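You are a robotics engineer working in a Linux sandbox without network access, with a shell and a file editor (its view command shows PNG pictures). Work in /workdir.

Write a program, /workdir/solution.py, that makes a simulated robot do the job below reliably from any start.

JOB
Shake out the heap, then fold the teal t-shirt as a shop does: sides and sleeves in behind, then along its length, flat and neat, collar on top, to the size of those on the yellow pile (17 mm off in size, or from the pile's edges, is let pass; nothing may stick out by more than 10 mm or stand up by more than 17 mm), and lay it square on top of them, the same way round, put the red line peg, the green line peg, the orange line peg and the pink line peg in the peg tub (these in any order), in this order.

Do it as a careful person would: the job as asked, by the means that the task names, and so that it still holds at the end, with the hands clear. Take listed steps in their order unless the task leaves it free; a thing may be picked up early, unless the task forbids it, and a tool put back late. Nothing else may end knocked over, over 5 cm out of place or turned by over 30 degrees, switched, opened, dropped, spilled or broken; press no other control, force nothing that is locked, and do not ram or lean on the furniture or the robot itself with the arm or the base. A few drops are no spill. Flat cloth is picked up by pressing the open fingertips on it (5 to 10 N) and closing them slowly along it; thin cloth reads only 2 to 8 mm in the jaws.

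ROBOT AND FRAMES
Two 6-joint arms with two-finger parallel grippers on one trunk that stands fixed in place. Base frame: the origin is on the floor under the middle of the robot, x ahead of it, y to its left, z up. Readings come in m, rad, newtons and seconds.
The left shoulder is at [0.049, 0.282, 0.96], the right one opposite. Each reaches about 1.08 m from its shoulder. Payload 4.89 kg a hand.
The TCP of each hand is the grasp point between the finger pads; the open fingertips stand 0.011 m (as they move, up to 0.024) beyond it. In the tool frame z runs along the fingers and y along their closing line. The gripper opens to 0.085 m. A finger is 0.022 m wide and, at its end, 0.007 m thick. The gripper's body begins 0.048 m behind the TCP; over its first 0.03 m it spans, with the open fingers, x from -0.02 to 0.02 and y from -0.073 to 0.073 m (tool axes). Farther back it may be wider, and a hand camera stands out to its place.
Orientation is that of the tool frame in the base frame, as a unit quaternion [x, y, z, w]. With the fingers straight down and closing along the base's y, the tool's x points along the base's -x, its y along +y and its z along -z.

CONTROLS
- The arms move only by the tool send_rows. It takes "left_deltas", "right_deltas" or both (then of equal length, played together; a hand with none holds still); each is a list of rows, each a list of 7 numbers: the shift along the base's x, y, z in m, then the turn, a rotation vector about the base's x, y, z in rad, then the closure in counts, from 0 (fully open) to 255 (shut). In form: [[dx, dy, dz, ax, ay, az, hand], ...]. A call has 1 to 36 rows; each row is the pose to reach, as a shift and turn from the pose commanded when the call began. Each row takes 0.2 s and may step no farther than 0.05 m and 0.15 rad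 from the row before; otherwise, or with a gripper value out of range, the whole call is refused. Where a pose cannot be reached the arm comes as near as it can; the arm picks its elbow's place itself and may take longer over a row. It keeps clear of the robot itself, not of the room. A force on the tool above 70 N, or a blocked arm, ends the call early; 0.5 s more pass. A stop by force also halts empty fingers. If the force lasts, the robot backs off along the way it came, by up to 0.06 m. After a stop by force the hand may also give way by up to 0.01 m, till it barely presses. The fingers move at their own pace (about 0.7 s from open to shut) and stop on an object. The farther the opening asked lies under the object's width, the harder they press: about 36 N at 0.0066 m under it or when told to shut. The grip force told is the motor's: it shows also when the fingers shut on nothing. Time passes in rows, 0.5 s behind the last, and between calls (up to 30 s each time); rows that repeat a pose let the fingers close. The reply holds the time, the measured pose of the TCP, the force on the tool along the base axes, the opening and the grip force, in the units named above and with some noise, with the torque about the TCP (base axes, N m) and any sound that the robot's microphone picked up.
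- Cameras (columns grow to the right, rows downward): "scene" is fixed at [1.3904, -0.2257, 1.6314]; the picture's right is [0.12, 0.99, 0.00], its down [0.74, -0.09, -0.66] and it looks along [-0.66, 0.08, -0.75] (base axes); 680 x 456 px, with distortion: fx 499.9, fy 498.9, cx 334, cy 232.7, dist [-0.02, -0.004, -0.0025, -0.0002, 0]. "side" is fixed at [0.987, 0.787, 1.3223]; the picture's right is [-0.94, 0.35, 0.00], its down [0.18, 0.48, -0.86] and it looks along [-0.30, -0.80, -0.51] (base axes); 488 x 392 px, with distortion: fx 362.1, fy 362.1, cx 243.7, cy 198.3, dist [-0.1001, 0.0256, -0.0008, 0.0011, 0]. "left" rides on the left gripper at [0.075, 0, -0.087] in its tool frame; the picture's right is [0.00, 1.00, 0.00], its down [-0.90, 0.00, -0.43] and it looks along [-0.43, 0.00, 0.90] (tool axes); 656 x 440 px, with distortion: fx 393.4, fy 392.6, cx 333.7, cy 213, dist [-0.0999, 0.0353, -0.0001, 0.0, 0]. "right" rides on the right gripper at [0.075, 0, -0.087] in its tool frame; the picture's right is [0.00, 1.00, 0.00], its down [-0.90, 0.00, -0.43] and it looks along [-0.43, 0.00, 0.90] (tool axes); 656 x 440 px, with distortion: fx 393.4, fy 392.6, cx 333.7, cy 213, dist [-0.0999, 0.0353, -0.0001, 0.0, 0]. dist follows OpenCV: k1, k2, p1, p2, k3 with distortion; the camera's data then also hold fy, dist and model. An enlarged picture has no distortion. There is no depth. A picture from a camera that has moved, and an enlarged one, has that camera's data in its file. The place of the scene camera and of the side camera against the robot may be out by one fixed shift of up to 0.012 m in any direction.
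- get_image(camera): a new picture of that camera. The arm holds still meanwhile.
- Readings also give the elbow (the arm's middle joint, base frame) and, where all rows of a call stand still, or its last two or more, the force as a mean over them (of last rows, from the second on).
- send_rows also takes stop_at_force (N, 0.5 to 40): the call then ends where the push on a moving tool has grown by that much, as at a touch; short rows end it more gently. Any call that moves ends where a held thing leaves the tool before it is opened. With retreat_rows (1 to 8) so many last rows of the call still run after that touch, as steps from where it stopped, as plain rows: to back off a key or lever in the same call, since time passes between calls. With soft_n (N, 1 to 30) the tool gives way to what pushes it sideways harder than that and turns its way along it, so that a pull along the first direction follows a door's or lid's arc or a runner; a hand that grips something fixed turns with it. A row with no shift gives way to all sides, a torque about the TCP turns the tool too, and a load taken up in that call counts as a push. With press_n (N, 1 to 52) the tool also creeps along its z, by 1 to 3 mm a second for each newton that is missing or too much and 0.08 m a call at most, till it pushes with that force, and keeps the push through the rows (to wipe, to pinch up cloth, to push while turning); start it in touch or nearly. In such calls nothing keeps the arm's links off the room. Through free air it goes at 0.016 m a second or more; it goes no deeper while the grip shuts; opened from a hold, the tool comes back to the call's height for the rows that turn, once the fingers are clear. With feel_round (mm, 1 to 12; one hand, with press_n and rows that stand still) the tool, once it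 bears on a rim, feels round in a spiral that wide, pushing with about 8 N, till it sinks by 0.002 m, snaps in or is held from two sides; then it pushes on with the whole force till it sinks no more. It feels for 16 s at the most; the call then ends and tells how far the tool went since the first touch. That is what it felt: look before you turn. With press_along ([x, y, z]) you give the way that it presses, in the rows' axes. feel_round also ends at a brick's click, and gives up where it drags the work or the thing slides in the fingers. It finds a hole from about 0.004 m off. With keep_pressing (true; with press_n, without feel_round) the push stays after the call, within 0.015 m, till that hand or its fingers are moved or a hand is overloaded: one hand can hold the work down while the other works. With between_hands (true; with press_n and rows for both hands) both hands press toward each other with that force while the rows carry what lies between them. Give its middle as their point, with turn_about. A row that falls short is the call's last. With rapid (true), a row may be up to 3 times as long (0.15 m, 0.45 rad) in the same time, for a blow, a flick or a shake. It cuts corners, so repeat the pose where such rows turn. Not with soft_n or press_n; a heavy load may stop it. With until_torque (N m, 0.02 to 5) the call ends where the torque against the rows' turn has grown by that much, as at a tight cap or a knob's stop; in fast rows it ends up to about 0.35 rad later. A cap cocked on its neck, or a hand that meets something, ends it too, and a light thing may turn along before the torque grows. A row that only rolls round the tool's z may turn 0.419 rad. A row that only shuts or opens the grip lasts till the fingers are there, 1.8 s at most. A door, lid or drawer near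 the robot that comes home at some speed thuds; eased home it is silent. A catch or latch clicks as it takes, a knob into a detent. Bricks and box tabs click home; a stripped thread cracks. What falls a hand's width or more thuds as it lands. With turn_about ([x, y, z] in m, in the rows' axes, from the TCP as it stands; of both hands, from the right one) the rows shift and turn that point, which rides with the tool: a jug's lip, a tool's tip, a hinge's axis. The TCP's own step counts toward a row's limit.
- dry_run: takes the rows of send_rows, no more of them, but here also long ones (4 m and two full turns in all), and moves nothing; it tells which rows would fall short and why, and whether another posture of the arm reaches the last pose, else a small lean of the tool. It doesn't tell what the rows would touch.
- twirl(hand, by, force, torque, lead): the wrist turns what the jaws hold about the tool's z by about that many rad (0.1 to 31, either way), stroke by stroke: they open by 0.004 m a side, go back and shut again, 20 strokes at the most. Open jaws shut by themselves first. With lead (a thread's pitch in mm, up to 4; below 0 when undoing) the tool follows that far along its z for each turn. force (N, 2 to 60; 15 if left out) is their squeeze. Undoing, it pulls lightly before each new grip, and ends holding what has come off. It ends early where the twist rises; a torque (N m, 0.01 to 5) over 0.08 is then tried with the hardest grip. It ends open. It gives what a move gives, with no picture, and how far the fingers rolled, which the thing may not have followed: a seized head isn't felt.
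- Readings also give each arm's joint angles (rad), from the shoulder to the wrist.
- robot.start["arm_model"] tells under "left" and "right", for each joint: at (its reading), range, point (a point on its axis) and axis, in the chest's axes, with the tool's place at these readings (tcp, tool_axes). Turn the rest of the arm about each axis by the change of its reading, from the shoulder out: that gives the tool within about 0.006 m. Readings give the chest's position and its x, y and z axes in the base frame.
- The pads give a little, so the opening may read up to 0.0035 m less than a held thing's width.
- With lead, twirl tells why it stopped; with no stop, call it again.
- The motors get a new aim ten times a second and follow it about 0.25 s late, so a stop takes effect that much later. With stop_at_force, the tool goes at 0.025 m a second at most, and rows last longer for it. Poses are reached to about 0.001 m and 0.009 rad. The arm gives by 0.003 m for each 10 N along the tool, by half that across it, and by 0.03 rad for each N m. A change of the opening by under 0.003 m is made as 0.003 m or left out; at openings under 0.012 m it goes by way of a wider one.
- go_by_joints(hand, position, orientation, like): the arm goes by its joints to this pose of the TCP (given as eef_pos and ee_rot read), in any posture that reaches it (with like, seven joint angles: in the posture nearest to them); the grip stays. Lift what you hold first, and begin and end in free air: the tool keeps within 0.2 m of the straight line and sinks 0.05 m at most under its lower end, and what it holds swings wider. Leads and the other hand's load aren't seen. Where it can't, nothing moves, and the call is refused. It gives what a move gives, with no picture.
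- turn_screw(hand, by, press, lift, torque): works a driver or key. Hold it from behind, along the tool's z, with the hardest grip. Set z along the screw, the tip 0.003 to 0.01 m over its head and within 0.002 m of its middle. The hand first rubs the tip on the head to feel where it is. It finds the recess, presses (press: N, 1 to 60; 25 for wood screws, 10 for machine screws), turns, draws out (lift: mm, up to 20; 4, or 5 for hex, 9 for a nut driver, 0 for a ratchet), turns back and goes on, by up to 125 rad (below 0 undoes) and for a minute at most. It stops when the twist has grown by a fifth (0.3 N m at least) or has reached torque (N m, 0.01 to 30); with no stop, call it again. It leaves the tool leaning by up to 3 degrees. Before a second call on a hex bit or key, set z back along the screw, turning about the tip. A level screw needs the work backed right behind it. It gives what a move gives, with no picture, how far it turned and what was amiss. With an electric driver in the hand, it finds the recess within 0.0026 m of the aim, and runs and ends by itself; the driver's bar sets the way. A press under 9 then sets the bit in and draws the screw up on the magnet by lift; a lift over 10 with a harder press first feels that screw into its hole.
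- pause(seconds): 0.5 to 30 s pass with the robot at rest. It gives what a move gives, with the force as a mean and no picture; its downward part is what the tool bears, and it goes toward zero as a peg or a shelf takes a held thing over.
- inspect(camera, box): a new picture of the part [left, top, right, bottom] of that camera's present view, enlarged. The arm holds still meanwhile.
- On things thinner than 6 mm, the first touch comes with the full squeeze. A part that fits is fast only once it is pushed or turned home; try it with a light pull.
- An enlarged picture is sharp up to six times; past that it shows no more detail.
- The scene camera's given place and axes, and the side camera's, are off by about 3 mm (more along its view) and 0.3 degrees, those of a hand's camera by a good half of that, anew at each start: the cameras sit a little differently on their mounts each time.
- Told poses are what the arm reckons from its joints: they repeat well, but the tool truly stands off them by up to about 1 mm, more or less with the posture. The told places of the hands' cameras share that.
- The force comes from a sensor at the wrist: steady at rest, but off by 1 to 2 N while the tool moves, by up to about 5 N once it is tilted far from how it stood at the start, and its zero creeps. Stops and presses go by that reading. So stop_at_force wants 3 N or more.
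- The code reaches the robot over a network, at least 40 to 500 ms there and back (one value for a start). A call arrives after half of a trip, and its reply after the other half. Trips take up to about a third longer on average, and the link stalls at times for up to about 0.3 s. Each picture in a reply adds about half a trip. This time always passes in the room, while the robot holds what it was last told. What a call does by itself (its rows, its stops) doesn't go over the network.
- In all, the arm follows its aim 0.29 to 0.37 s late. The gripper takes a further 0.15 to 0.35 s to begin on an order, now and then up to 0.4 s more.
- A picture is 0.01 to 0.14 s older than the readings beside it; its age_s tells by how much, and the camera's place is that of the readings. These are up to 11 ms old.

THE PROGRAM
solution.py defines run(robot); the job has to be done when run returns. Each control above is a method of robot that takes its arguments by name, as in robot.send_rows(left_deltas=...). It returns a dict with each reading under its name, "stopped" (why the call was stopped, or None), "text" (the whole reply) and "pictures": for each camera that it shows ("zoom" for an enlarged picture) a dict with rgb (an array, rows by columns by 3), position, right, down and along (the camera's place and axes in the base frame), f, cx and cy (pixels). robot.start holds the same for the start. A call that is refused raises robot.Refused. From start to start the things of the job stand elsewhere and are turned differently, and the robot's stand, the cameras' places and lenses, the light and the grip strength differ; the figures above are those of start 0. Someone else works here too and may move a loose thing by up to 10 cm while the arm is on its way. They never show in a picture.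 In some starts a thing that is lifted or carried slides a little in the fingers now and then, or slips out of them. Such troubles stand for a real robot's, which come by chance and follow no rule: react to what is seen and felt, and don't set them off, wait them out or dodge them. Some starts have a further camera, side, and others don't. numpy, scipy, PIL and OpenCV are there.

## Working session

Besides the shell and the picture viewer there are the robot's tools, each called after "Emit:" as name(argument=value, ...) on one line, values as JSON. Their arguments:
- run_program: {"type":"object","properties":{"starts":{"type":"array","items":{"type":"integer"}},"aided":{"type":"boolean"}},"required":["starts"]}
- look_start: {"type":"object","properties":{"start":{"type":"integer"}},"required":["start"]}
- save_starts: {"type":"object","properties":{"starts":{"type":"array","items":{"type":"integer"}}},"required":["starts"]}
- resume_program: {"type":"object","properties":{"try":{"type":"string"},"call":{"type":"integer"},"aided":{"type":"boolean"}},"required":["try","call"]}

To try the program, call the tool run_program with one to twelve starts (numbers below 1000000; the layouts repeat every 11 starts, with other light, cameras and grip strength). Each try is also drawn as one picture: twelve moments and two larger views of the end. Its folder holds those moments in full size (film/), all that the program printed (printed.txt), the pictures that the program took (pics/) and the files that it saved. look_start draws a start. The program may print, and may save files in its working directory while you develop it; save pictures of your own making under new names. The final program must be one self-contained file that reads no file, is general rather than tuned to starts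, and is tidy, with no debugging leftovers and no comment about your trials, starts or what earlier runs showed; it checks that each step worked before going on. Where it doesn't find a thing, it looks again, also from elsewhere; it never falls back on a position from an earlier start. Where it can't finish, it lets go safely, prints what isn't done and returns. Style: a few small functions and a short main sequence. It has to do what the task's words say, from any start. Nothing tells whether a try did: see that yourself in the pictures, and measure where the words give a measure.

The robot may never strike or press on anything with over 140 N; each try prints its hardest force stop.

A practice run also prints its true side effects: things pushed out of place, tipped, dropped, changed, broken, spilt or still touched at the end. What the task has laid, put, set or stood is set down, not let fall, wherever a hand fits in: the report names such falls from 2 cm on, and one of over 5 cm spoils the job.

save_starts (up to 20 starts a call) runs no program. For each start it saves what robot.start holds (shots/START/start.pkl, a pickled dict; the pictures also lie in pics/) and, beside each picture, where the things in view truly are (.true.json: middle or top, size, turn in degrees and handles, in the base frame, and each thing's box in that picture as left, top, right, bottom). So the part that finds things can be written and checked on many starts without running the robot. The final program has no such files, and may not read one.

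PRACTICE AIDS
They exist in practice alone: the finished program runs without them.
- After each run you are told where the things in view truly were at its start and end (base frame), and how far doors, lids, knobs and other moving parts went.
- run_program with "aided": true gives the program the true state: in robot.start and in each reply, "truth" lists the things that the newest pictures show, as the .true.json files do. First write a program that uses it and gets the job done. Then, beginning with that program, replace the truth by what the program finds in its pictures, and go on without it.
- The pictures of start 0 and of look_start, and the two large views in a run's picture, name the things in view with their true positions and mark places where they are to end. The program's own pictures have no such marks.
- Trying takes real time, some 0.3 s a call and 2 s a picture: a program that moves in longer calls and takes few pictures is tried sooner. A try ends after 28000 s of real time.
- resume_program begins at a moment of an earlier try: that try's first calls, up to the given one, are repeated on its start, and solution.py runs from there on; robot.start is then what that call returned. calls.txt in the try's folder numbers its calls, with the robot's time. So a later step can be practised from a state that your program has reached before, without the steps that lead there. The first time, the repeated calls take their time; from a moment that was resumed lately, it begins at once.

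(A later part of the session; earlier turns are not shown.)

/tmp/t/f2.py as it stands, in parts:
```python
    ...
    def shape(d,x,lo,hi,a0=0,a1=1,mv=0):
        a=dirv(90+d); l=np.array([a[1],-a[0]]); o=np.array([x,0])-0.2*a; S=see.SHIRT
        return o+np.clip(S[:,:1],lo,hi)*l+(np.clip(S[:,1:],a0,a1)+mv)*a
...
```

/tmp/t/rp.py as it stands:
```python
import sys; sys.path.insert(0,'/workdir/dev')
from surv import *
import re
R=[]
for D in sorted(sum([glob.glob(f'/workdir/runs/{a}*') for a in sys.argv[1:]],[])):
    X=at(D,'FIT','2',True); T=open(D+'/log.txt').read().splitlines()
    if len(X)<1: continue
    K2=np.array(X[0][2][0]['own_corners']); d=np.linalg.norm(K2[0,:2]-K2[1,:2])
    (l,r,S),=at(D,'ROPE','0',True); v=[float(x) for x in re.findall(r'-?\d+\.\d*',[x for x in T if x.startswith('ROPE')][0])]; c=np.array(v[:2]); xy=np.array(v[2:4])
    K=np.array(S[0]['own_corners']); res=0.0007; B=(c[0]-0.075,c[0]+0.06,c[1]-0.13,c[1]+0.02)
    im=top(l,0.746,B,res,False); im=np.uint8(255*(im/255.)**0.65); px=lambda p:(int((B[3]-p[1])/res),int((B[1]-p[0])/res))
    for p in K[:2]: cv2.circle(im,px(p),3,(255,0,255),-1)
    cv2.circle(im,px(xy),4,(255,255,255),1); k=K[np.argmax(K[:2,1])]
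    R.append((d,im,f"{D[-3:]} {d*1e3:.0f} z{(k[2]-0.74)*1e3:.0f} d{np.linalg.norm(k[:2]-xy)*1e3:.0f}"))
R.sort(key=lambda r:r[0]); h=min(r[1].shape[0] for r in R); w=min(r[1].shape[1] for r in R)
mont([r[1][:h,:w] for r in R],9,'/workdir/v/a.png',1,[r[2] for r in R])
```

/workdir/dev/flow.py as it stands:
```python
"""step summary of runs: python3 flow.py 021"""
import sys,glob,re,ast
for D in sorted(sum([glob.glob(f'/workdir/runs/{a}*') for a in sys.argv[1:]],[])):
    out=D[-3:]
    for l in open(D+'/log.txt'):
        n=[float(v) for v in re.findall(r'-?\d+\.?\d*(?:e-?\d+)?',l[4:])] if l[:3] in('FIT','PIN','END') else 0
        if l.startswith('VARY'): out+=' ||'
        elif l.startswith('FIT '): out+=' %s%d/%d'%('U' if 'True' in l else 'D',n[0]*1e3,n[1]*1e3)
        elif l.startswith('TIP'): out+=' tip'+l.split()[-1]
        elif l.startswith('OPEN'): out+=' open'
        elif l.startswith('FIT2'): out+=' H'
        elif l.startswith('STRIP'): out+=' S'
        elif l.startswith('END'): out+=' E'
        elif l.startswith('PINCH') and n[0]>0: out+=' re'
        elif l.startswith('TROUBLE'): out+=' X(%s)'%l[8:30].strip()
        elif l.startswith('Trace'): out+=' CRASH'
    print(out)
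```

Emit:
run_program(starts=[776,777,778,779,780,781,782,783,784,785,786,787], aided=true)

```text
start 776: the program ran to its end; ended at 320 s after 137 calls; force stops 0; side effects: none; picture: runs/024_start776/film.png
truly, at the start (base frame, m): teal t-shirt middle [0.965, -0.367, 0.772], its own corners (two of the hem, then the upper outer ends) [[0.995, -0.441, 0.741], [0.964, -0.375, 0.741], [1.043, -0.289, 0.741], [0.91, -0.444, 0.741]], the middle of its top edge [0.96, -0.281, 0.745], 20% lying open; red line peg middle [0.857, 0.489, 0.748], turned 74.0 degrees; tub top [0.905, 0.35, 0.752], turned -90.0 degrees; green line peg middle [0.807, 0.325, 0.756], turned 175.0 degrees; orange line peg middle [0.743, 0.479, 0.748], turned 9.0 degrees; pink line peg middle [0.707, 0.3, 0.756], turned 1.0 degrees; folded yellow t-shirt middle [0.706, -0.416, 0.771], turned -82.0 degrees; folded yellow t-shirt middle [0.713, -0.421, 0.75], turned -85.0 degrees; cream laundry board middle [0.83, 0.35, 0.744], turned -90.0 degrees
truly, at the end (base frame, m): teal t-shirt middle [0.701, -0.418, 0.794], its own corners (two of the hem, then the upper outer ends) [[0.787, -0.369, 0.789], [0.798, -0.428, 0.791], [0.73, -0.414, 0.787], [0.772, -0.423, 0.802]], the middle of its top edge [0.812, -0.418, 0.786], 29% lying open; red line peg middle [0.857, 0.489, 0.748], turned 74.0 degrees; tub top [0.905, 0.35, 0.752], turned -90.0 degrees; green line peg middle [0.807, 0.325, 0.756], turned 175.0 degrees; orange line peg middle [0.743, 0.479, 0.748], turned 9.0 degrees; pink line peg middle [0.707, 0.3, 0.756], turned 1.0 degrees; folded yellow t-shirt middle [0.707, -0.418, 0.771], turned -82.0 degrees; folded yellow t-shirt middle [0.713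, -0.421, 0.75], turned -85.0 degrees

start 777: the program ran to its end; ended at 292 s after 162 calls; force stops 0; side effects: none; picture: runs/024_start777/film.png
truly, at the start (base frame, m): teal t-shirt middle [1.012, -0.407, 0.772], its own corners (two of the hem, then the upper outer ends) [[1.028, -0.485, 0.741], [1.01, -0.415, 0.741], [1.103, -0.344, 0.741], [0.944, -0.473, 0.741]], the middle of its top edge [1.023, -0.321, 0.745], 21% lying open; red line peg middle [0.814, 0.381, 0.756], turned -156.0 degrees; tub top [0.93, 0.379, 0.752], turned -91.0 degrees; green line peg middle [0.763, 0.222, 0.748], turned -127.0 degrees; orange line peg middle [0.643, 0.384, 0.748], turned -91.0 degrees; pink line peg middle [0.753, 0.342, 0.756], turned -16.0 degrees; cream laundry board middle [0.855, 0.38, 0.744], turned -91.0 degrees
truly, at the end (base frame, m): teal t-shirt middle [0.715, -0.38, 0.795], its own corners (two of the hem, then the upper outer ends) [[0.787, -0.343, 0.792], [0.795, -0.4, 0.786], [0.742, -0.337, 0.791], [0.772, -0.39, 0.805]], the middle of its top edge [0.827, -0.391, 0.785], 29% lying open; red line peg middle [0.814, 0.381, 0.756], turned -156.0 degrees; tub top [0.93, 0.379, 0.752], turned -91.0 degrees; green line peg middle [0.735, 0.447, 0.756], turned -85.0 degrees; orange line peg middle [0.643, 0.384, 0.748], turned -91.0 degrees; pink line peg middle [0.753, 0.342, 0.756], turned -16.0 degrees; folded yellow t-shirt middle [0.721, -0.38, 0.771], turned -84.0 degrees; folded yellow t-shirt middle [0.727, -0.384, 0.75], turned -86.0 degrees

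start 778: the program ran to its end; ended at 339 s after 187 calls; force stops 0; side effects: none; picture: runs/024_start778/film.png
truly, at the start (base frame, m): teal t-shirt middle [0.993, -0.476, 0.772], its own corners (two of the hem, then the upper outer ends) [[0.992, -0.556, 0.741], [0.989, -0.483, 0.741], [1.095, -0.434, 0.741], [0.912, -0.526, 0.741]], the middle of its top edge [1.021, -0.394, 0.745], 20% lying open; red line peg middle [0.746, 0.395, 0.753], turned 61.0 degrees; tub top [0.905, 0.3, 0.752], turned -90.0 degrees; green line peg middle [0.765, 0.127, 0.748], turned -71.0 degrees; orange line peg middle [0.652, 0.326, 0.748], turned -8.0 degrees; pink line peg middle [0.717, 0.278, 0.756], turned -116.0 degrees; folded yellow t-shirt middle [0.702, -0.345, 0.771], turned -86.0 degrees; folded yellow t-shirt middle [0.709, -0.35, 0.75], turned -88.0 degrees
truly, at the end (base frame, m): teal t-shirt middle [0.701, -0.344, 0.793], its own corners (two of the hem, then the upper outer ends) [[0.779, -0.289, 0.791], [0.8, -0.361, 0.789], [0.733, -0.321, 0.801], [0.781, -0.311, 0.794]], the middle of its top edge [0.82, -0.365, 0.781], 29% lying open; red line peg middle [0.746, 0.395, 0.753], turned 61.0 degrees; tub top [0.905, 0.3, 0.752], turned -90.0 degrees; green line peg middle [0.602, 0.431, 0.748], turned -93.0 degrees; orange line peg middle [0.652, 0.326, 0.748], turned -8.0 degrees; pink line peg middle [0.717, 0.278, 0.756], turned -116.0 degrees; folded yellow t-shirt middle [0.704, -0.345, 0.771], turned -86.0 degrees; folded yellow t-shirt middle [0.709, -0.35, 0.75], turned -88.0 degrees

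start 779: the program ran to its end; ended at 303 s after 156 calls; force stops 0; side effects: none; picture: runs/024_start779/film.png
truly, at the start (base frame, m): teal t-shirt middle [0.951, -0.343, 0.772], its own corners (two of the hem, then the upper outer ends) [[0.97, -0.42, 0.741], [0.949, -0.35, 0.741], [1.04, -0.277, 0.741], [0.885, -0.41, 0.741]], the middle of its top edge [0.959, -0.256, 0.745], 21% lying open; red line peg middle [0.829, 0.361, 0.756], turned 171.0 degrees; tub top [0.93, 0.37, 0.752], turned -85.0 degrees; green line peg middle [0.773, 0.189, 0.748], turned -137.0 degrees; orange line peg middle [0.794, 0.439, 0.756], turned 175.0 degrees; pink line peg middle [0.717, 0.322, 0.756], turned -51.0 degrees; folded yellow t-shirt middle [0.717, -0.303, 0.771], turned -65.0 degrees; folded yellow t-shirt middle [0.725, -0.306, 0.75], turned -68.0 degrees; cream laundry board middle [0.855, 0.363, 0.744], turned -85.0 degrees
truly, at the end (base frame, m): teal t-shirt middle [0.707, -0.311, 0.794], its own corners (two of the hem, then the upper outer ends) [[0.768, -0.25, 0.792], [0.78, -0.306, 0.786], [0.736, -0.26, 0.799], [0.768, -0.296, 0.795]], the middle of its top edge [0.822, -0.264, 0.783], 30% lying open; red line peg middle [0.829, 0.361, 0.756], turned 171.0 degrees; tub top [0.93, 0.37, 0.752], turned -85.0 degrees; green line peg middle [0.603, 0.502, 0.748], turned -90.0 degrees; orange line peg middle [0.794, 0.439, 0.756], turned 175.0 degrees; pink line peg middle [0.717, 0.322, 0.756], turned -51.0 degrees; folded yellow t-shirt middle [0.718, -0.304, 0.771], turned -65.0 degrees; folded yellow t-shirt middle [0.725, -0.306, 0.75], turned -68.0 degrees

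start 780: the program ran to its end; ended at 187 s after 88 calls; force stops 0; side effects: none; picture: runs/024_start780/film.png
truly, at the start (base frame, m): teal t-shirt middle [0.968, -0.463, 0.772], its own corners (two of the hem, then the upper outer ends) [[0.984, -0.541, 0.741], [0.966, -0.471, 0.741], [1.059, -0.4, 0.741], [0.9, -0.529, 0.741]], the middle of its top edge [0.979, -0.377, 0.745], 21% lying open; red line peg middle [0.79, 0.29, 0.756], turned -10.0 degrees; tub top [0.905, 0.25, 0.752], turned -90.0 degrees; green line peg middle [0.804, 0.104, 0.748], turned 61.0 degrees; orange line peg middle [0.705, 0.343, 0.753], turned 54.0 degrees; pink line peg middle [0.687, 0.195, 0.756], turned -58.0 degrees; cream laundry board middle [0.83, 0.25, 0.744], turned -90.0 degrees; peg tub middle [0.905, 0.25, 0.77], turned -90.0 degrees; folded yellow t-shirt middle [0.691, -0.411, 0.771], turned -89.0 degrees; folded yellow t-shirt middle [0.697, -0.417, 0.75], turned -91.0 degrees
truly, at the end (base frame, m): teal t-shirt middle [0.768, -0.131, 0.747], its own corners (two of the hem, then the upper outer ends) [[0.716, -0.049, 0.742], [0.758, 0.085, 0.742], [0.542, -0.11, 0.749], [0.95, -0.281, 0.743]], the middle of its top edge [0.716, -0.299, 0.742], 70% lying open; red line peg middle [0.79, 0.29, 0.756], turned -10.0 degrees; tub top [0.905, 0.25, 0.752], turned -90.0 degrees; green line peg middle [0.597, 0.271, 0.748], turned 86.0 degrees; orange line peg middle [0.705, 0.343, 0.753], turned 54.0 degrees; pink line peg middle [0.687, 0.195, 0.756], turned -58.0 degrees; cream laundry board middle [0.83, 0.25, 0.744], turned -90.0 degrees; peg tub middle [0.905, 0.25, 0.77], turned -90.0 degrees; folded yellow t-shirt middle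 [0.691, -0.411, 0.771], turned -89.0 degrees; folded yellow t-shirt middle [0.697, -0.417, 0.75], turned -91.0 degrees
Folding: the shirt does not lie open

start 781: the program ran to its end; ended at 368 s after 161 calls; force stops 0; side effects: none; picture: runs/024_start781/film.png
truly, at the start (base frame, m): teal t-shirt middle [0.958, -0.439, 0.772], its own corners (two of the hem, then the upper outer ends) [[0.941, -0.516, 0.741], [0.953, -0.444, 0.741], [1.066, -0.417, 0.741], [0.87, -0.471, 0.741]], the middle of its top edge [1.002, -0.364, 0.745], 21% lying open; red line peg middle [0.74, 0.374, 0.748], turned 36.0 degrees; tub top [0.905, 0.25, 0.752], turned -90.0 degrees; green line peg middle [0.788, 0.231, 0.756], turned -141.0 degrees; orange line peg middle [0.669, 0.309, 0.753], turned 90.0 degrees; pink line peg middle [0.728, 0.21, 0.756], turned -15.0 degrees; folded yellow t-shirt middle [0.718, -0.517, 0.771], turned -95.0 degrees; folded yellow t-shirt middle [0.724, -0.523, 0.75], turned -97.0 degrees; cream laundry board middle [0.83, 0.25, 0.744], turned -90.0 degrees
truly, at the end (base frame, m): teal t-shirt middle [0.697, -0.515, 0.794], its own corners (two of the hem, then the upper outer ends) [[0.781, -0.499, 0.788], [0.79, -0.55, 0.789], [0.726, -0.514, 0.796], [0.742, -0.511, 0.799]], the middle of its top edge [0.803, -0.549, 0.783], 29% lying open; red line peg middle [0.74, 0.374, 0.748], turned 36.0 degrees; tub top [0.905, 0.25, 0.752], turned -90.0 degrees; green line peg middle [0.788, 0.231, 0.756], turned -141.0 degrees; orange line peg middle [0.669, 0.309, 0.753], turned 90.0 degrees; pink line peg middle [0.728, 0.21, 0.756], turned -15.0 degrees; folded yellow t-shirt middle [0.713, -0.512, 0.771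], turned -97.0 degrees; folded yellow t-shirt middle [0.719, -0.51, 0.75], turned -97.0 degrees

start 782: the program ran to its end; ended at 264 s after 134 calls; force stops 0; side effects: none; picture: runs/024_start782/film.png
truly, at the start (base frame, m): teal t-shirt middle [1.018, -0.317, 0.772], its own corners (two of the hem, then the upper outer ends) [[1.038, -0.394, 0.741], [1.016, -0.324, 0.741], [1.105, -0.249, 0.741], [0.954, -0.386, 0.741]], the middle of its top edge [1.024, -0.23, 0.745], 20% lying open; red line peg middle [0.79, 0.49, 0.756], turned -10.0 degrees; tub top [0.905, 0.45, 0.752], turned -90.0 degrees; green line peg middle [0.744, 0.275, 0.748], turned 145.0 degrees; orange line peg middle [0.727, 0.538, 0.754], turned 42.0 degrees; pink line peg middle [0.728, 0.41, 0.756], turned -15.0 degrees; folded yellow t-shirt middle [0.746, -0.199, 0.771], turned -87.0 degrees; folded yellow t-shirt middle [0.752, -0.204, 0.75], turned -89.0 degrees; cream laundry board middle [0.83, 0.45, 0.744], turned -90.0 degrees
truly, at the end (base frame, m): teal t-shirt middle [0.735, -0.2, 0.794], its own corners (two of the hem, then the upper outer ends) [[0.798, -0.165, 0.79], [0.836, -0.215, 0.784], [0.757, -0.15, 0.799], [0.785, -0.233, 0.8]], the middle of its top edge [0.849, -0.203, 0.783], 28% lying open; red line peg middle [0.79, 0.49, 0.756], turned -10.0 degrees; tub top [0.905, 0.45, 0.752], turned -90.0 degrees; green line peg middle [0.598, 0.469, 0.748], turned 89.0 degrees; orange line peg middle [0.727, 0.538, 0.754], turned 42.0 degrees; pink line peg middle [0.728, 0.41, 0.756], turned -15.0 degrees; folded yellow t-shirt middle [0.746, -0.199, 0.771], turned -87.0 degrees; folded yellow t-shirt middle [0.752, -0.204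, 0.75], turned -89.0 degrees

start 783: the program ran to its end; ended at 374 s after 183 calls; force stops 0; side effects: none; picture: runs/024_start783/film.png
truly, at the start (base frame, m): teal t-shirt middle [1.022, -0.39, 0.772], its own corners (two of the hem, then the upper outer ends) [[1.033, -0.468, 0.741], [1.019, -0.397, 0.741], [1.117, -0.333, 0.741], [0.95, -0.45, 0.741]], the middle of its top edge [1.039, -0.304, 0.745], 20% lying open; red line peg middle [0.822, 0.401, 0.756], turned 86.0 degrees; tub top [0.937, 0.379, 0.752], turned -92.0 degrees; green line peg middle [0.758, 0.207, 0.748], turned 7.0 degrees; orange line peg middle [0.647, 0.364, 0.748], turned 156.0 degrees; pink line peg middle [0.759, 0.345, 0.756], turned -17.0 degrees; folded yellow t-shirt middle [0.72, -0.287, 0.771], turned -102.0 degrees; folded yellow t-shirt middle [0.724, -0.293, 0.75], turned -105.0 degrees
truly, at the end (base frame, m): teal t-shirt middle [0.709, -0.285, 0.794], its own corners (two of the hem, then the upper outer ends) [[0.773, -0.249, 0.784], [0.79, -0.326, 0.783], [0.747, -0.252, 0.792], [0.754, -0.306, 0.799]], the middle of its top edge [0.825, -0.321, 0.784], 29% lying open; red line peg middle [0.822, 0.401, 0.756], turned 86.0 degrees; tub top [0.937, 0.379, 0.752], turned -92.0 degrees; green line peg middle [0.602, 0.512, 0.748], turned 95.0 degrees; orange line peg middle [0.647, 0.364, 0.748], turned 156.0 degrees; pink line peg middle [0.759, 0.345, 0.756], turned -17.0 degrees; folded yellow t-shirt middle [0.722, -0.288, 0.771], turned -103.0 degrees; folded yellow t-shirt middle [0.725, -0.294, 0.75], turned -105.0 degrees

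start 784: the program ran to its end; ended at 361 s after 184 calls; force stops 0; side effects: none; picture: runs/024_start784/film.png
truly, at the start (base frame, m): teal t-shirt middle [0.959, -0.361, 0.772], its own corners (two of the hem, then the upper outer ends) [[0.984, -0.437, 0.741], [0.957, -0.369, 0.741], [1.042, -0.289, 0.741], [0.899, -0.434, 0.741]], the middle of its top edge [0.96, -0.275, 0.745], 20% lying open; red line peg middle [0.793, 0.418, 0.756], turned -10.0 degrees; tub top [0.908, 0.378, 0.752], turned -90.0 degrees; green line peg middle [0.798, 0.191, 0.748], turned 156.0 degrees; orange line peg middle [0.734, 0.474, 0.753], turned 23.0 degrees; pink line peg middle [0.722, 0.289, 0.754], turned -2.0 degrees; cream laundry board middle [0.833, 0.378, 0.744], turned -90.0 degrees; folded yellow t-shirt middle [0.726, -0.279, 0.771], turned -103.0 degrees; peg tub middle [0.908, 0.378, 0.77], turned -90.0 degrees; folded yellow t-shirt middle [0.731, -0.286, 0.75], turned -106.0 degrees
truly, at the end (base frame, m): teal t-shirt middle [0.726, -0.279, 0.794], its own corners (two of the hem, then the upper outer ends) [[0.804, -0.249, 0.785], [0.788, -0.308, 0.784], [0.787, -0.262, 0.791], [0.81, -0.271, 0.791]], the middle of its top edge [0.836, -0.342, 0.8], 30% lying open; red line peg middle [0.793, 0.418, 0.756], turned -10.0 degrees; tub top [0.908, 0.378, 0.752], turned -90.0 degrees; green line peg middle [0.598, 0.396, 0.748], turned 88.0 degrees; orange line peg middle [0.734, 0.474, 0.753], turned 23.0 degrees; pink line peg middle [0.6, 0.516, 0.748], turned -94.0 degrees; folded yellow t-shirt middle [0.727, -0.28, 0.771], turned -103.0 degrees; folded yellow t-shirt middle [0.731, -0.286, 0.75], turned -106.0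 degrees

start 785: the program ran to its end; ended at 233 s after 123 calls; force stops 0; side effects: none; picture: runs/024_start785/film.png
truly, at the start (base frame, m): teal t-shirt middle [0.982, -0.281, 0.772], its own corners (two of the hem, then the upper outer ends) [[1.006, -0.357, 0.741], [0.98, -0.289, 0.741], [1.065, -0.209, 0.741], [0.921, -0.354, 0.741]], the middle of its top edge [0.983, -0.195, 0.745], 20% lying open; red line peg middle [0.779, 0.445, 0.756], turned -127.0 degrees; tub top [0.853, 0.556, 0.75], turned 173.0 degrees; green line peg middle [0.795, 0.302, 0.748], turned 169.0 degrees; orange line peg middle [0.676, 0.499, 0.753], turned 161.0 degrees; pink line peg middle [0.698, 0.407, 0.756], turned 13.0 degrees; folded yellow t-shirt middle [0.7, -0.21, 0.771], turned -86.0 degrees; folded yellow t-shirt middle [0.707, -0.215, 0.75], turned -89.0 degrees; cream laundry board middle [0.83, 0.45, 0.744], turned -90.0 degrees; peg tub middle [0.853, 0.558, 0.768], turned 173.0 degrees
truly, at the end (base frame, m): teal t-shirt middle [0.693, -0.208, 0.794], its own corners (two of the hem, then the upper outer ends) [[0.775, -0.158, 0.792], [0.772, -0.214, 0.783], [0.726, -0.162, 0.793], [0.738, -0.227, 0.803]], the middle of its top edge [0.801, -0.215, 0.783], 28% lying open; red line peg middle [0.779, 0.445, 0.756], turned -127.0 degrees; tub top [0.853, 0.556, 0.75], turned 173.0 degrees; green line peg middle [0.601, 0.575, 0.748], turned 86.0 degrees; orange line peg middle [0.676, 0.499, 0.753], turned 161.0 degrees; pink line peg middle [0.698, 0.407, 0.756], turned 13.0 degrees; folded yellow t-shirt middle [0.7, -0.21, 0.771], turned -86.0 degrees; folded yellow t-shirt middle [0.707, -0.215, 0.75], turned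 -89.0 degrees

start 786: the program ran to its end; ended at 276 s after 140 calls; force stops 0; side effects: none; picture: runs/024_start786/film.png
truly, at the start (base frame, m): teal t-shirt middle [0.988, -0.285, 0.772], its own corners (two of the hem, then the upper outer ends) [[0.991, -0.364, 0.741], [0.984, -0.292, 0.741], [1.087, -0.237, 0.741], [0.91, -0.339, 0.741]], the middle of its top edge [1.011, -0.201, 0.745], 21% lying open; red line peg middle [0.743, 0.583, 0.748], turned 4.0 degrees; tub top [0.862, 0.557, 0.75], turned -92.0 degrees; green line peg middle [0.79, 0.41, 0.756], turned 10.0 degrees; orange line peg middle [0.693, 0.575, 0.748], turned -176.0 degrees; pink line peg middle [0.707, 0.431, 0.756], turned -145.0 degrees; folded yellow t-shirt middle [0.699, -0.179, 0.771], turned -96.0 degrees; folded yellow t-shirt middle [0.704, -0.186, 0.75], turned -99.0 degrees; cream laundry board middle [0.83, 0.45, 0.744], turned -90.0 degrees; peg tub middle [0.862, 0.559, 0.768], turned -92.0 degrees
truly, at the end (base frame, m): teal t-shirt middle [0.691, -0.176, 0.795], its own corners (two of the hem, then the upper outer ends) [[0.76, -0.153, 0.788], [0.784, -0.206, 0.794], [0.742, -0.157, 0.797], [0.745, -0.201, 0.804]], the middle of its top edge [0.799, -0.211, 0.784], 28% lying open; red line peg middle [0.743, 0.583, 0.748], turned 4.0 degrees; tub top [0.867, 0.562, 0.75], turned -90.0 degrees; green line peg middle [0.598, 0.496, 0.748], turned 89.0 degrees; orange line peg middle [0.693, 0.575, 0.748], turned -176.0 degrees; pink line peg middle [0.713, 0.437, 0.756], turned -145.0 degrees; folded yellow t-shirt middle [0.699, -0.177, 0.771], turned -96.0 degrees; folded yellow t-shirt middle [0.704, -0.185, 0.75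], turned -99.0 degrees

start 787: the program ran to its end; ended at 320 s after 147 calls; force stops 0; side effects: none; picture: runs/024_start787/film.png
truly, at the start (base frame, m): teal t-shirt middle [0.965, -0.367, 0.772], its own corners (two of the hem, then the upper outer ends) [[0.995, -0.441, 0.741], [0.964, -0.375, 0.741], [1.043, -0.289, 0.741], [0.91, -0.444, 0.741]], the middle of its top edge [0.96, -0.281, 0.745], 20% lying open; red line peg middle [0.857, 0.489, 0.748], turned 74.0 degrees; tub top [0.905, 0.35, 0.752], turned -90.0 degrees; green line peg middle [0.807, 0.325, 0.756], turned 175.0 degrees; orange line peg middle [0.743, 0.479, 0.748], turned 9.0 degrees; pink line peg middle [0.707, 0.3, 0.756], turned 1.0 degrees; cream laundry board middle [0.83, 0.35, 0.744], turned -90.0 degrees
truly, at the end (base frame, m): teal t-shirt middle [0.698, -0.417, 0.794], its own corners (two of the hem, then the upper outer ends) [[0.774, -0.378, 0.789], [0.793, -0.444, 0.792], [0.74, -0.373, 0.794], [0.764, -0.429, 0.801]], the middle of its top edge [0.81, -0.409, 0.784], 29% lying open; red line peg middle [0.857, 0.489, 0.748], turned 74.0 degrees; tub top [0.905, 0.35, 0.752], turned -90.0 degrees; green line peg middle [0.807, 0.325, 0.756], turned 175.0 degrees; orange line peg middle [0.743, 0.479, 0.748], turned 9.0 degrees; pink line peg middle [0.707, 0.3, 0.756], turned 1.0 degrees; folded yellow t-shirt middle [0.706, -0.416, 0.771], turned -82.0 degrees; folded yellow t-shirt middle [0.713, -0.42, 0.75], turned -85.0 degrees
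```

```bash
cd /workdir; rm -f v/a.png; python3 dev/flow.py 024; python3 dev/ends.py 024 | cut -c1-150 | awk '{if ($1 !~ /\.0$/) sub(/strip.*/,""); print}'; for d in runs/024*; do echo -n "${d: -3} "; grep -E '^(STROKE|END)' $d/log.txt | sed 's/END.*/|/; s/STROKE//; s/0\.0//g; s/  */ /g' | tr -d '\n'; echo; done
```

```text
776 || D24/16 tip0 U7/2 U5/3 re H re S E E E E E
777 || D23/16 tip0 U7/2 U5/3 H S E E E E E
778 || D23/16 tip0 U9/3 U4/2 H S E E E E E
779 || D24/16 tip0 U6/2 U4/2 re re H S E E E E E
780 || D24/16 tip0 U9/3 U7/5 U8/6 tip1 X(the shirt does not lie)
781 || D23/16 tip0 U9/3 U5/3 H S E E E E E
782 || D23/16 tip0 U8/3 U4/2 H S E E E
783 || D23/16 tip0 U7/2 U5/2 re H re S E E E E E
784 || D23/16 tip0 U9/3 U3/2 H S E E E E E
785 || D23/16 tip0 U10/3 U5/2 H S E E
786 || D23/16 tip0 U7/3 U5/2 H re S E E E E
787 || D23/16 tip0 U6/2 U4/2 H S E E E E E
776.0 192x226 far+3 near-7 left+3 right-0 w[185 181 186 180] h[24 33 36] top 41 strip 178 178 175 187 191 Y 72 8
776.1 191x226 far+3 near-7 left+2 right-0 w[180 182 191 186] h[18 24 27] top 33 
776.2 188x224 far+3 near-8 left-1 right+1 w[181 182 186 185] h[18 24 29] top 34 
776.3 187x224 far+2 near-7 left-3 right+1 w[181 182 186 185] h[18 26 29] top 34 
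776.4 188x224 far+2 near-7 left-3 right+2 w[181 182 185 185] h[18 24 29] top 34 
777.0 193x227 far-2 near-1 left+3 right+1 w[178 179 186 188] h[30 39 44] top 43 strip 179 178 174 179 182 Y 72 88
777.1 194x227 far-1 near-2 left+3 right+2 w[179 184 188 192] h[26 30 32] top 32 
777.2 196x226 far-1 near-3 left+4 right+2 w[180 184 190 194] h[24 30 33] top 33 
777.3 194x226 far-1 near-3 left+2 right+3 w[179 184 188 193] h[24 32 33] top 33 
777.4 196x226 far+1 near-4 left+3 right+3 w[181 185 188 193] h[24 29 32] top 32 
778.0 196x224 far-2 near-3 left+1 right+6 w[175 184 191 193] h[24 42 50] top 52 strip 180 179 174 180 180 Y 68 64
778.1 206x222 far-1 near-7 left+12 right+6 w[181 190 203 202] h[23 30 35] top 34 
778.2 203x226 far+3 near-7 left+8 right+6 w[181 185 197 199] h[23 30 35] top 34 
778.3 198x226 far+4 near-8 left+4 right+4 w[181 184 193 193] h[23 32 33] top 34 
778.4 199x228 far+7 near-8 left+3 right+7 w[182 185 193 194] h[21 29 32] top 32 
779.0 191x227 far-9 near+7 left-0 right+2 w[178 181 188 185] h[30 38 39] top 41 strip 174 172 170 176 179 Y 76 137
779.1 196x229 far-5 near+5 left+6 right+1 w[176 185 194 187] h[23 27 30] top 31 
779.2 192x229 far-4 near+4 left+2 right+1 w[175 184 191 186] h[23 27 30] top 32 
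779.3 191x230 far-4 near+5 left-0 right+2 w[175 182 190 186] h[23 27 30] top 32 
779.4 193x229 far-5 near+5 left-1 right+6 w[176 182 192 186] h[23 29 32] top 32 
781.0 202x227 far-2 near-1 left+11 right+2 w[187 186 194 199] h[27 35 36] top 39 strip 176 179 179 181 180 Y 68 136
781.1 202x227 far-2 near-1 left+12 right+1 w[186 188 197 198] h[21 27 29] top 30 
781.2 200x226 far-3 near-1 left+8 right+3 w[187 186 192 197] h[24 30 33] top 34 
781.3 200x226 far-4 near+1 left+6 right+6 w[188 186 190 199] h[23 29 30] top 32 
781.4 198x224 far-5 near+1 left+4 right+4 w[190 186 188 198] h[21 27 30] top 33 
782.0 188x222 far-4 near-3 left-6 right+6 w[175 182 186 181] h[24 33 50] top 39 strip 173 173 174 177 180 Y 72 68
782.1 188x224 far-3 near-2 left-1 right+1 w[176 182 187 185] h[21 27 62] top 30 
782.2 190x228 far-2 near+1 left-1 right+2 w[178 182 188 186] h[18 23 26] top 29 
783.0 193x229 far+2 near-2 left+3 right+1 w[176 174 186 192] h[32 42 47] top 45 strip 169 176 173 179 182 Y 76 64
783.1 197x234 far+3 near+2 left+9 right-2 w[175 175 187 193] h[29 35 38] top 34 
783.2 190x236 far+6 near+2 left+3 right-3 w[175 175 182 187] h[27 32 36] top 33 
783.3 191x236 far+6 near+2 left+4 right-3 w[175 175 185 188] h[29 33 35] top 32 
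783.4 191x236 far+6 near+2 left+2 right-0 w[176 175 185 191] h[27 32 35] top 32 
784.0 211x228 far+6 near-7 left+15 right+7 w[188 194 205 199] h[27 36 39] top 41 strip 184 177 166 177 180 Y 53 67
784.1 217x234 far+12 near-7 left+15 right+13 w[188 198 208 210] h[20 27 29] top 33 
784.2 199x232 far+9 near-7 left+4 right+6 w[188 191 191 196] h[23 33 36] top 38 
784.3 203x233 far+10 near-7 left+8 right+6 w[186 192 196 197] h[20 29 32] top 33 
784.4 197x233 far+10 near-7 left+4 right+3 w[186 188 186 193] h[20 32 35] top 37 
785.0 187x222 far-3 near-4 left+3 right-5 w[176 178 179 182] h[29 38 39] top 41 strip 169 173 175 181 184 Y 69 76
785.1 191x221 far-4 near-4 left+3 right-2 w[178 182 184 186] h[24 27 29] top 31 
786.0 193x222 far-6 near-1 left-6 right+10 w[169 178 190 192] h[27 39 42] top 41 strip 173 172 169 166 169 Y 84 64
786.1 194x226 far-3 near-1 left-6 right+12 w[167 180 190 194] h[24 29 30] top 31 
786.2 190x226 far-3 near-1 left-5 right+6 w[168 178 180 190] h[23 30 33] top 34 
786.3 188x226 far-3 near-1 left-4 right+3 w[168 179 179 187] h[23 29 32] top 34 
787.0 196x224 far-3 near-2 left+2 right+4 w[173 176 193 196] h[27 32 36] top 37 strip 177 173 168 177 182 Y 68 144
787.1 198x227 far-1 near-2 left+3 right+6 w[173 179 194 198] h[21 26 27] top 30 
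787.2 193x229 far+1 near-1 left+1 right+3 w[176 178 191 192] h[23 27 30] top 31 
787.3 193x230 far+2 near-1 left+1 right+3 w[175 178 191 191] h[23 27 30] top 31 
787.4 193x229 far+2 near-2 left+1 right+3 w[176 179 191 191] h[23 27 30] top 32 
776 || [ 59 -8 -72 04]| [ 6 -79 -72 04]| [ 6 -78 -73 05]|
777 || [ 6 -79 -72 04]| [ 6 -8 -72 03]| [16 78 73 03] [ 6 -78 -73 03]|
778 || [24 82 71 05] [ 52 -86 -68 03]| [32 82 71 04] [ 6 -86 -69 02]| [47 84 7 03] [ 58 -82 -71 02]|
779 || [ 4 -81 -71 04]| [ 42 -79 -72 03]| [11 78 73 05] [ 46 -78 -73 02]|
780 
781 || [ 6 -86 -68 02]| [-03 78 73 06] [ 6 -84 -7 01]| [12 81 71 07] [ 6 -8 -72 01]|
782 |||
783 || [ 6 -85 -69 04]| [ 6 -81 -71 04]| [ 6 -82 -71 02]|
784 || [6 86 68 02] [ 56 -86 -68 05]| [35 81 71 03] [-35 -79 -72 06]| [4 82 71 02] [ 59 -84 -7 03]|
785 ||
786 || [58 86 68 01]| [6 8 72 01]|
787 || [43 81 71 04] [ 6 -8 -72 05]| [39 78 73 04] [ 59 -78 -73 04]| [41 79 72 04] [ 6 -78 -73 04]|
```

View /workdir/v/a.png

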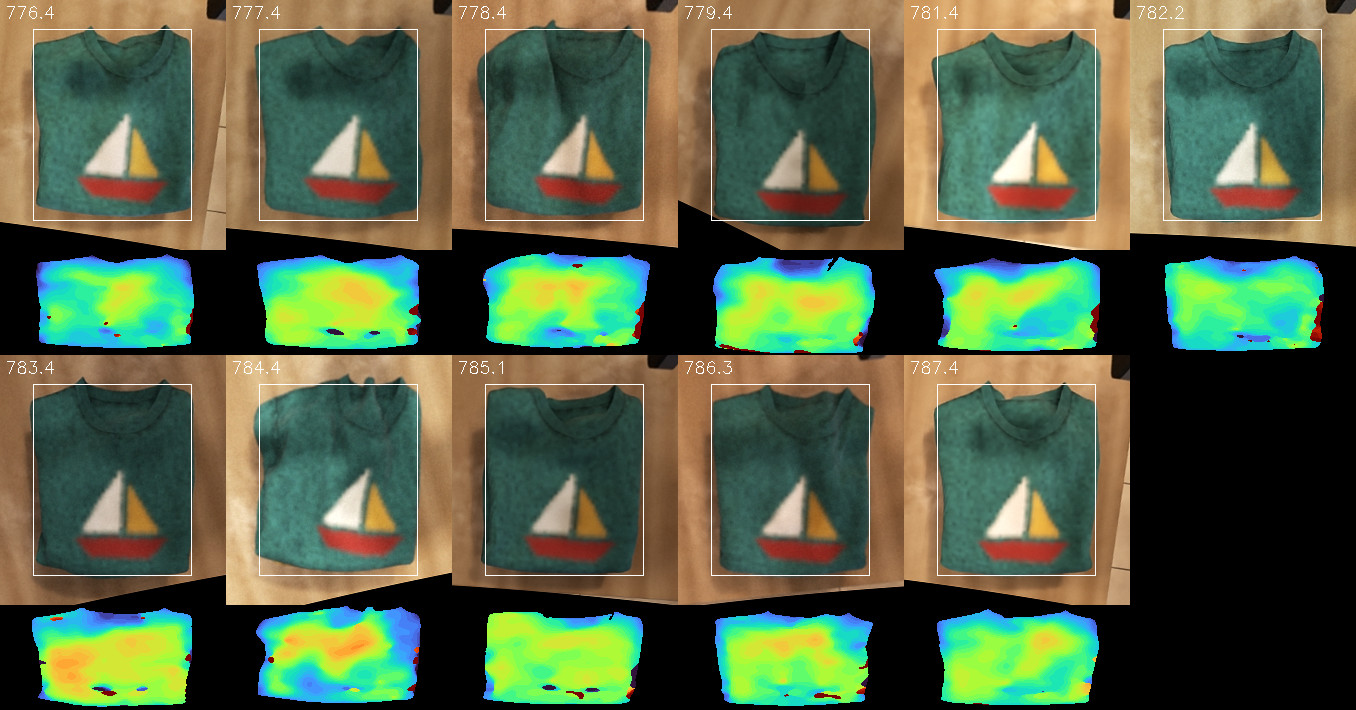

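```bash
cd /workdir; rm -f v/a.png; python3 /tmp/t/rp.py 024; cp v/a.png v/b.png; python3 /tmp/t/hc.py 024; cp v/a.png v/c.png; RES=0.003 python3 dev/surv.py FIT 1,2,3 9 '024_start780' '024_start784' '024_start776' '024_start778'; python3 - <<'E'
import cv2,numpy as np
I=[cv2.imread(f'/workdir/v/{k}.png') for k in 'bca']; w=max(i.shape[1] for i in I)
cv2.imwrite('/workdir/v/a.png',np.vstack([np.pad(i,((0,0),(0,w-i.shape[1]),(0,0))) for i in I]))
E
```

```text
(no output)
```

View /workdir/v/a.png

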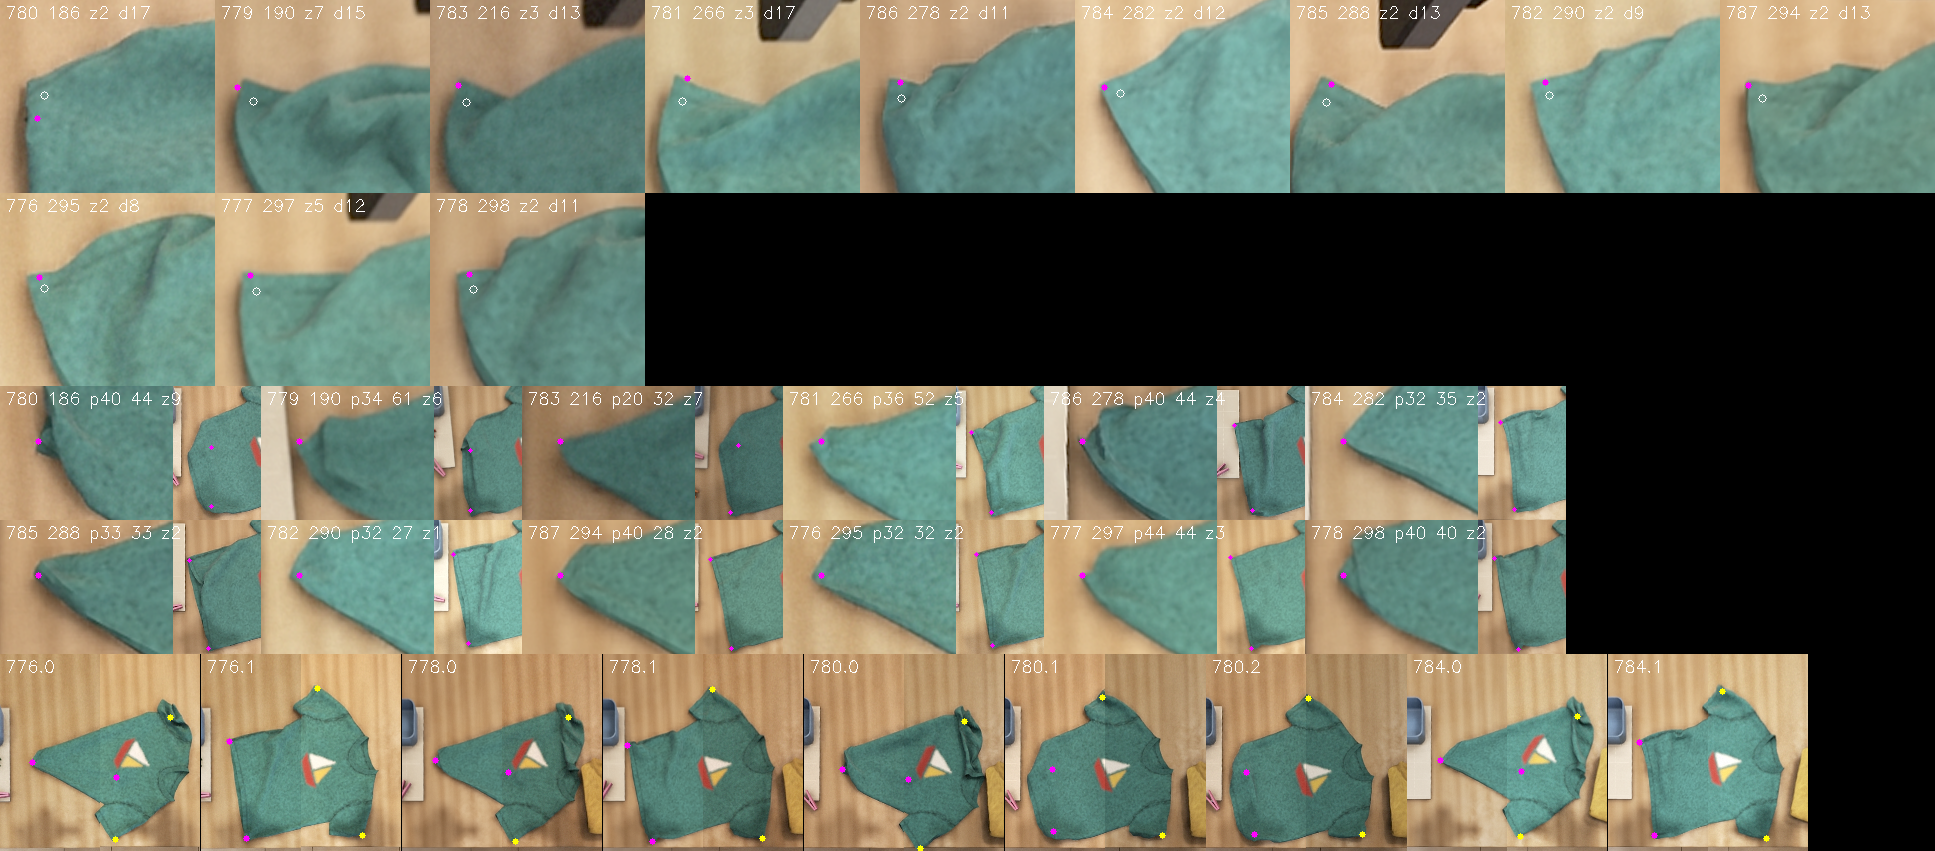

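```bash
cd /workdir; python3 dev/flow.py 017 021 | sed 's/.*|| .* || //' | paste -d' ' <(ls -d runs/017* runs/021* | sed 's/.*start//') - | cut -c1-170; rm -f v/a.png; RES=0.0042 python3 dev/surv.py FIT 3,4,5,6,7,8,9,10 14 '021*'
```

```text
704 D16/13 tip0 D20/14 tip0 D18/12 tip0 D20/12 tip0 U16/7 tip0 D18/9 tip0 D17/13 tip0 D11/12 tip1 D15/10 tip0 D7/3 X(the shirt does not lie)
705 U19/10 tip0 D16/12 tip0 D19/14 tip0 D20/13 tip0 D18/11 tip0 D20/14 tip1 U8/3 U8/3 U8/4 tip1 D16/7 tip0 X(the shirt does not lie)
706 D20/14 tip0 D18/14 tip0 D18/14 tip0 D16/8 tip0 U19/16 tip0 D17/15 tip0 U18/15 tip0 D18/14 tip0 U17/16 tip0 D21/15 tip0 X(the shirt does not lie)
707 D13/14 tip0 D17/14 tip0 D20/15 tip0 D18/14 tip0 D19/14 tip0 D14/11 tip1 D14/8 tip0 D7/4 U6/5 U6/4 H S E
708 U18/15 tip0 D17/11 tip0 U14/7 tip0 D17/12 tip1 D12/7 tip0 U7/2 U5/2 re H re S E
709 U16/13 tip0 D15/10 tip0 X(a hand fell short)
710 re re D12/4 U5/3 U4/3 H S E
711 U15/14 tip0 D15/13 tip1 D15/9 tip0 D9/2 U9/5 U5/3 H S E
712 U18/15 tip0 D16/12 tip0 D18/9 tip0 D15/12 tip0 D14/7 tip0 D18/11 tip0 U16/9 tip0 D14/16 tip0 D19/14 tip1 D17/13 tip0 X(the shirt does not lie)
713 re re D13/6 tip0 D16/13 tip0 D17/14 tip0 U17/10 tip0 D16/13 tip0 D19/17 tip1 U16/14 tip0 D12/11 tip1 D15/10 tip0 U8/6 tip0 X(the shirt does not lie)
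714 D16/10 tip0 U17/10 tip0 D19/13 tip0 U16/8 tip0 U15/6 tip0 D17/11 tip0 D17/10 tip0 D16/12 tip0 D17/14 tip0 D16/14 tip0 X(the shirt does not lie)
715 D20/15 tip0 D17/10 tip0 D17/13 tip0 D18/15 tip1 D15/9 tip0 U8/3 U6/4 H S E
740 U15/10 tip0 D11/10 tip1 D16/7 tip0 D19/13 tip0 D17/11 tip0 D19/12 tip0 D18/11 tip0 D19/12 tip0 D19/12 tip0 D16/12 tip0 D16/10 tip0 D9/3 X(the shirt does not lie)
741 U15/10 open D10/3 U4/3 U4/2 H S E
742 U22/13 tip0 U18/12 tip0 re D22/13 tip0 X(a hand fell short)
743 U21/13 tip0 U17/12 tip0 D16/12 tip1 D15/8 tip0 U8/4 re re U8/4 U10/7 tip1 U10/3 U9/4 U10/7 tip1 U9/3 U9/6 tip0 X(the shirt does not lie)
744 U20/11 tip0 D12/10 tip1 D15/8 tip0 D9/3 U6/6 tip1 U11/4 U8/4 U8/3 tip1 U14/10 tip0 D15/10 tip0 D15/9 tip0 D19/12 tip0 X(the shirt does not lie)
745 re U21/12 tip0 D11/10 tip1 D11/2 U10/8 tip1 U8/2 U4/2 H S E
746 U20/11 tip0 D12/6 tip0 D17/13 tip0 D14/5 U16/12 tip1 U11/2 U4/2 H S E
747 re U17/13 open D10/3 U5/4 U5/2 H S E
748 U22/14 tip0 U17/12 tip0 D16/12 tip1 D15/8 tip0 U6/2 U3/2 H S E
749 U17/12 open D10/3 U7/4 U7/3 tip1 D15/8 tip0 U7/3 U5/3 H S E
750 re U14/9 open D8/3 U4/4 U3/2 H S E
751 U22/15 tip0 D21/13 tip0 U20/12 tip0 D16/10 tip0 D15/6 U13/9 tip0 U20/14 tip0 D19/10 tip0 D18/14 tip0 D16/12 tip0 U20/13 tip0 U18/8 tip0 X(the shirt does not lie)
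```

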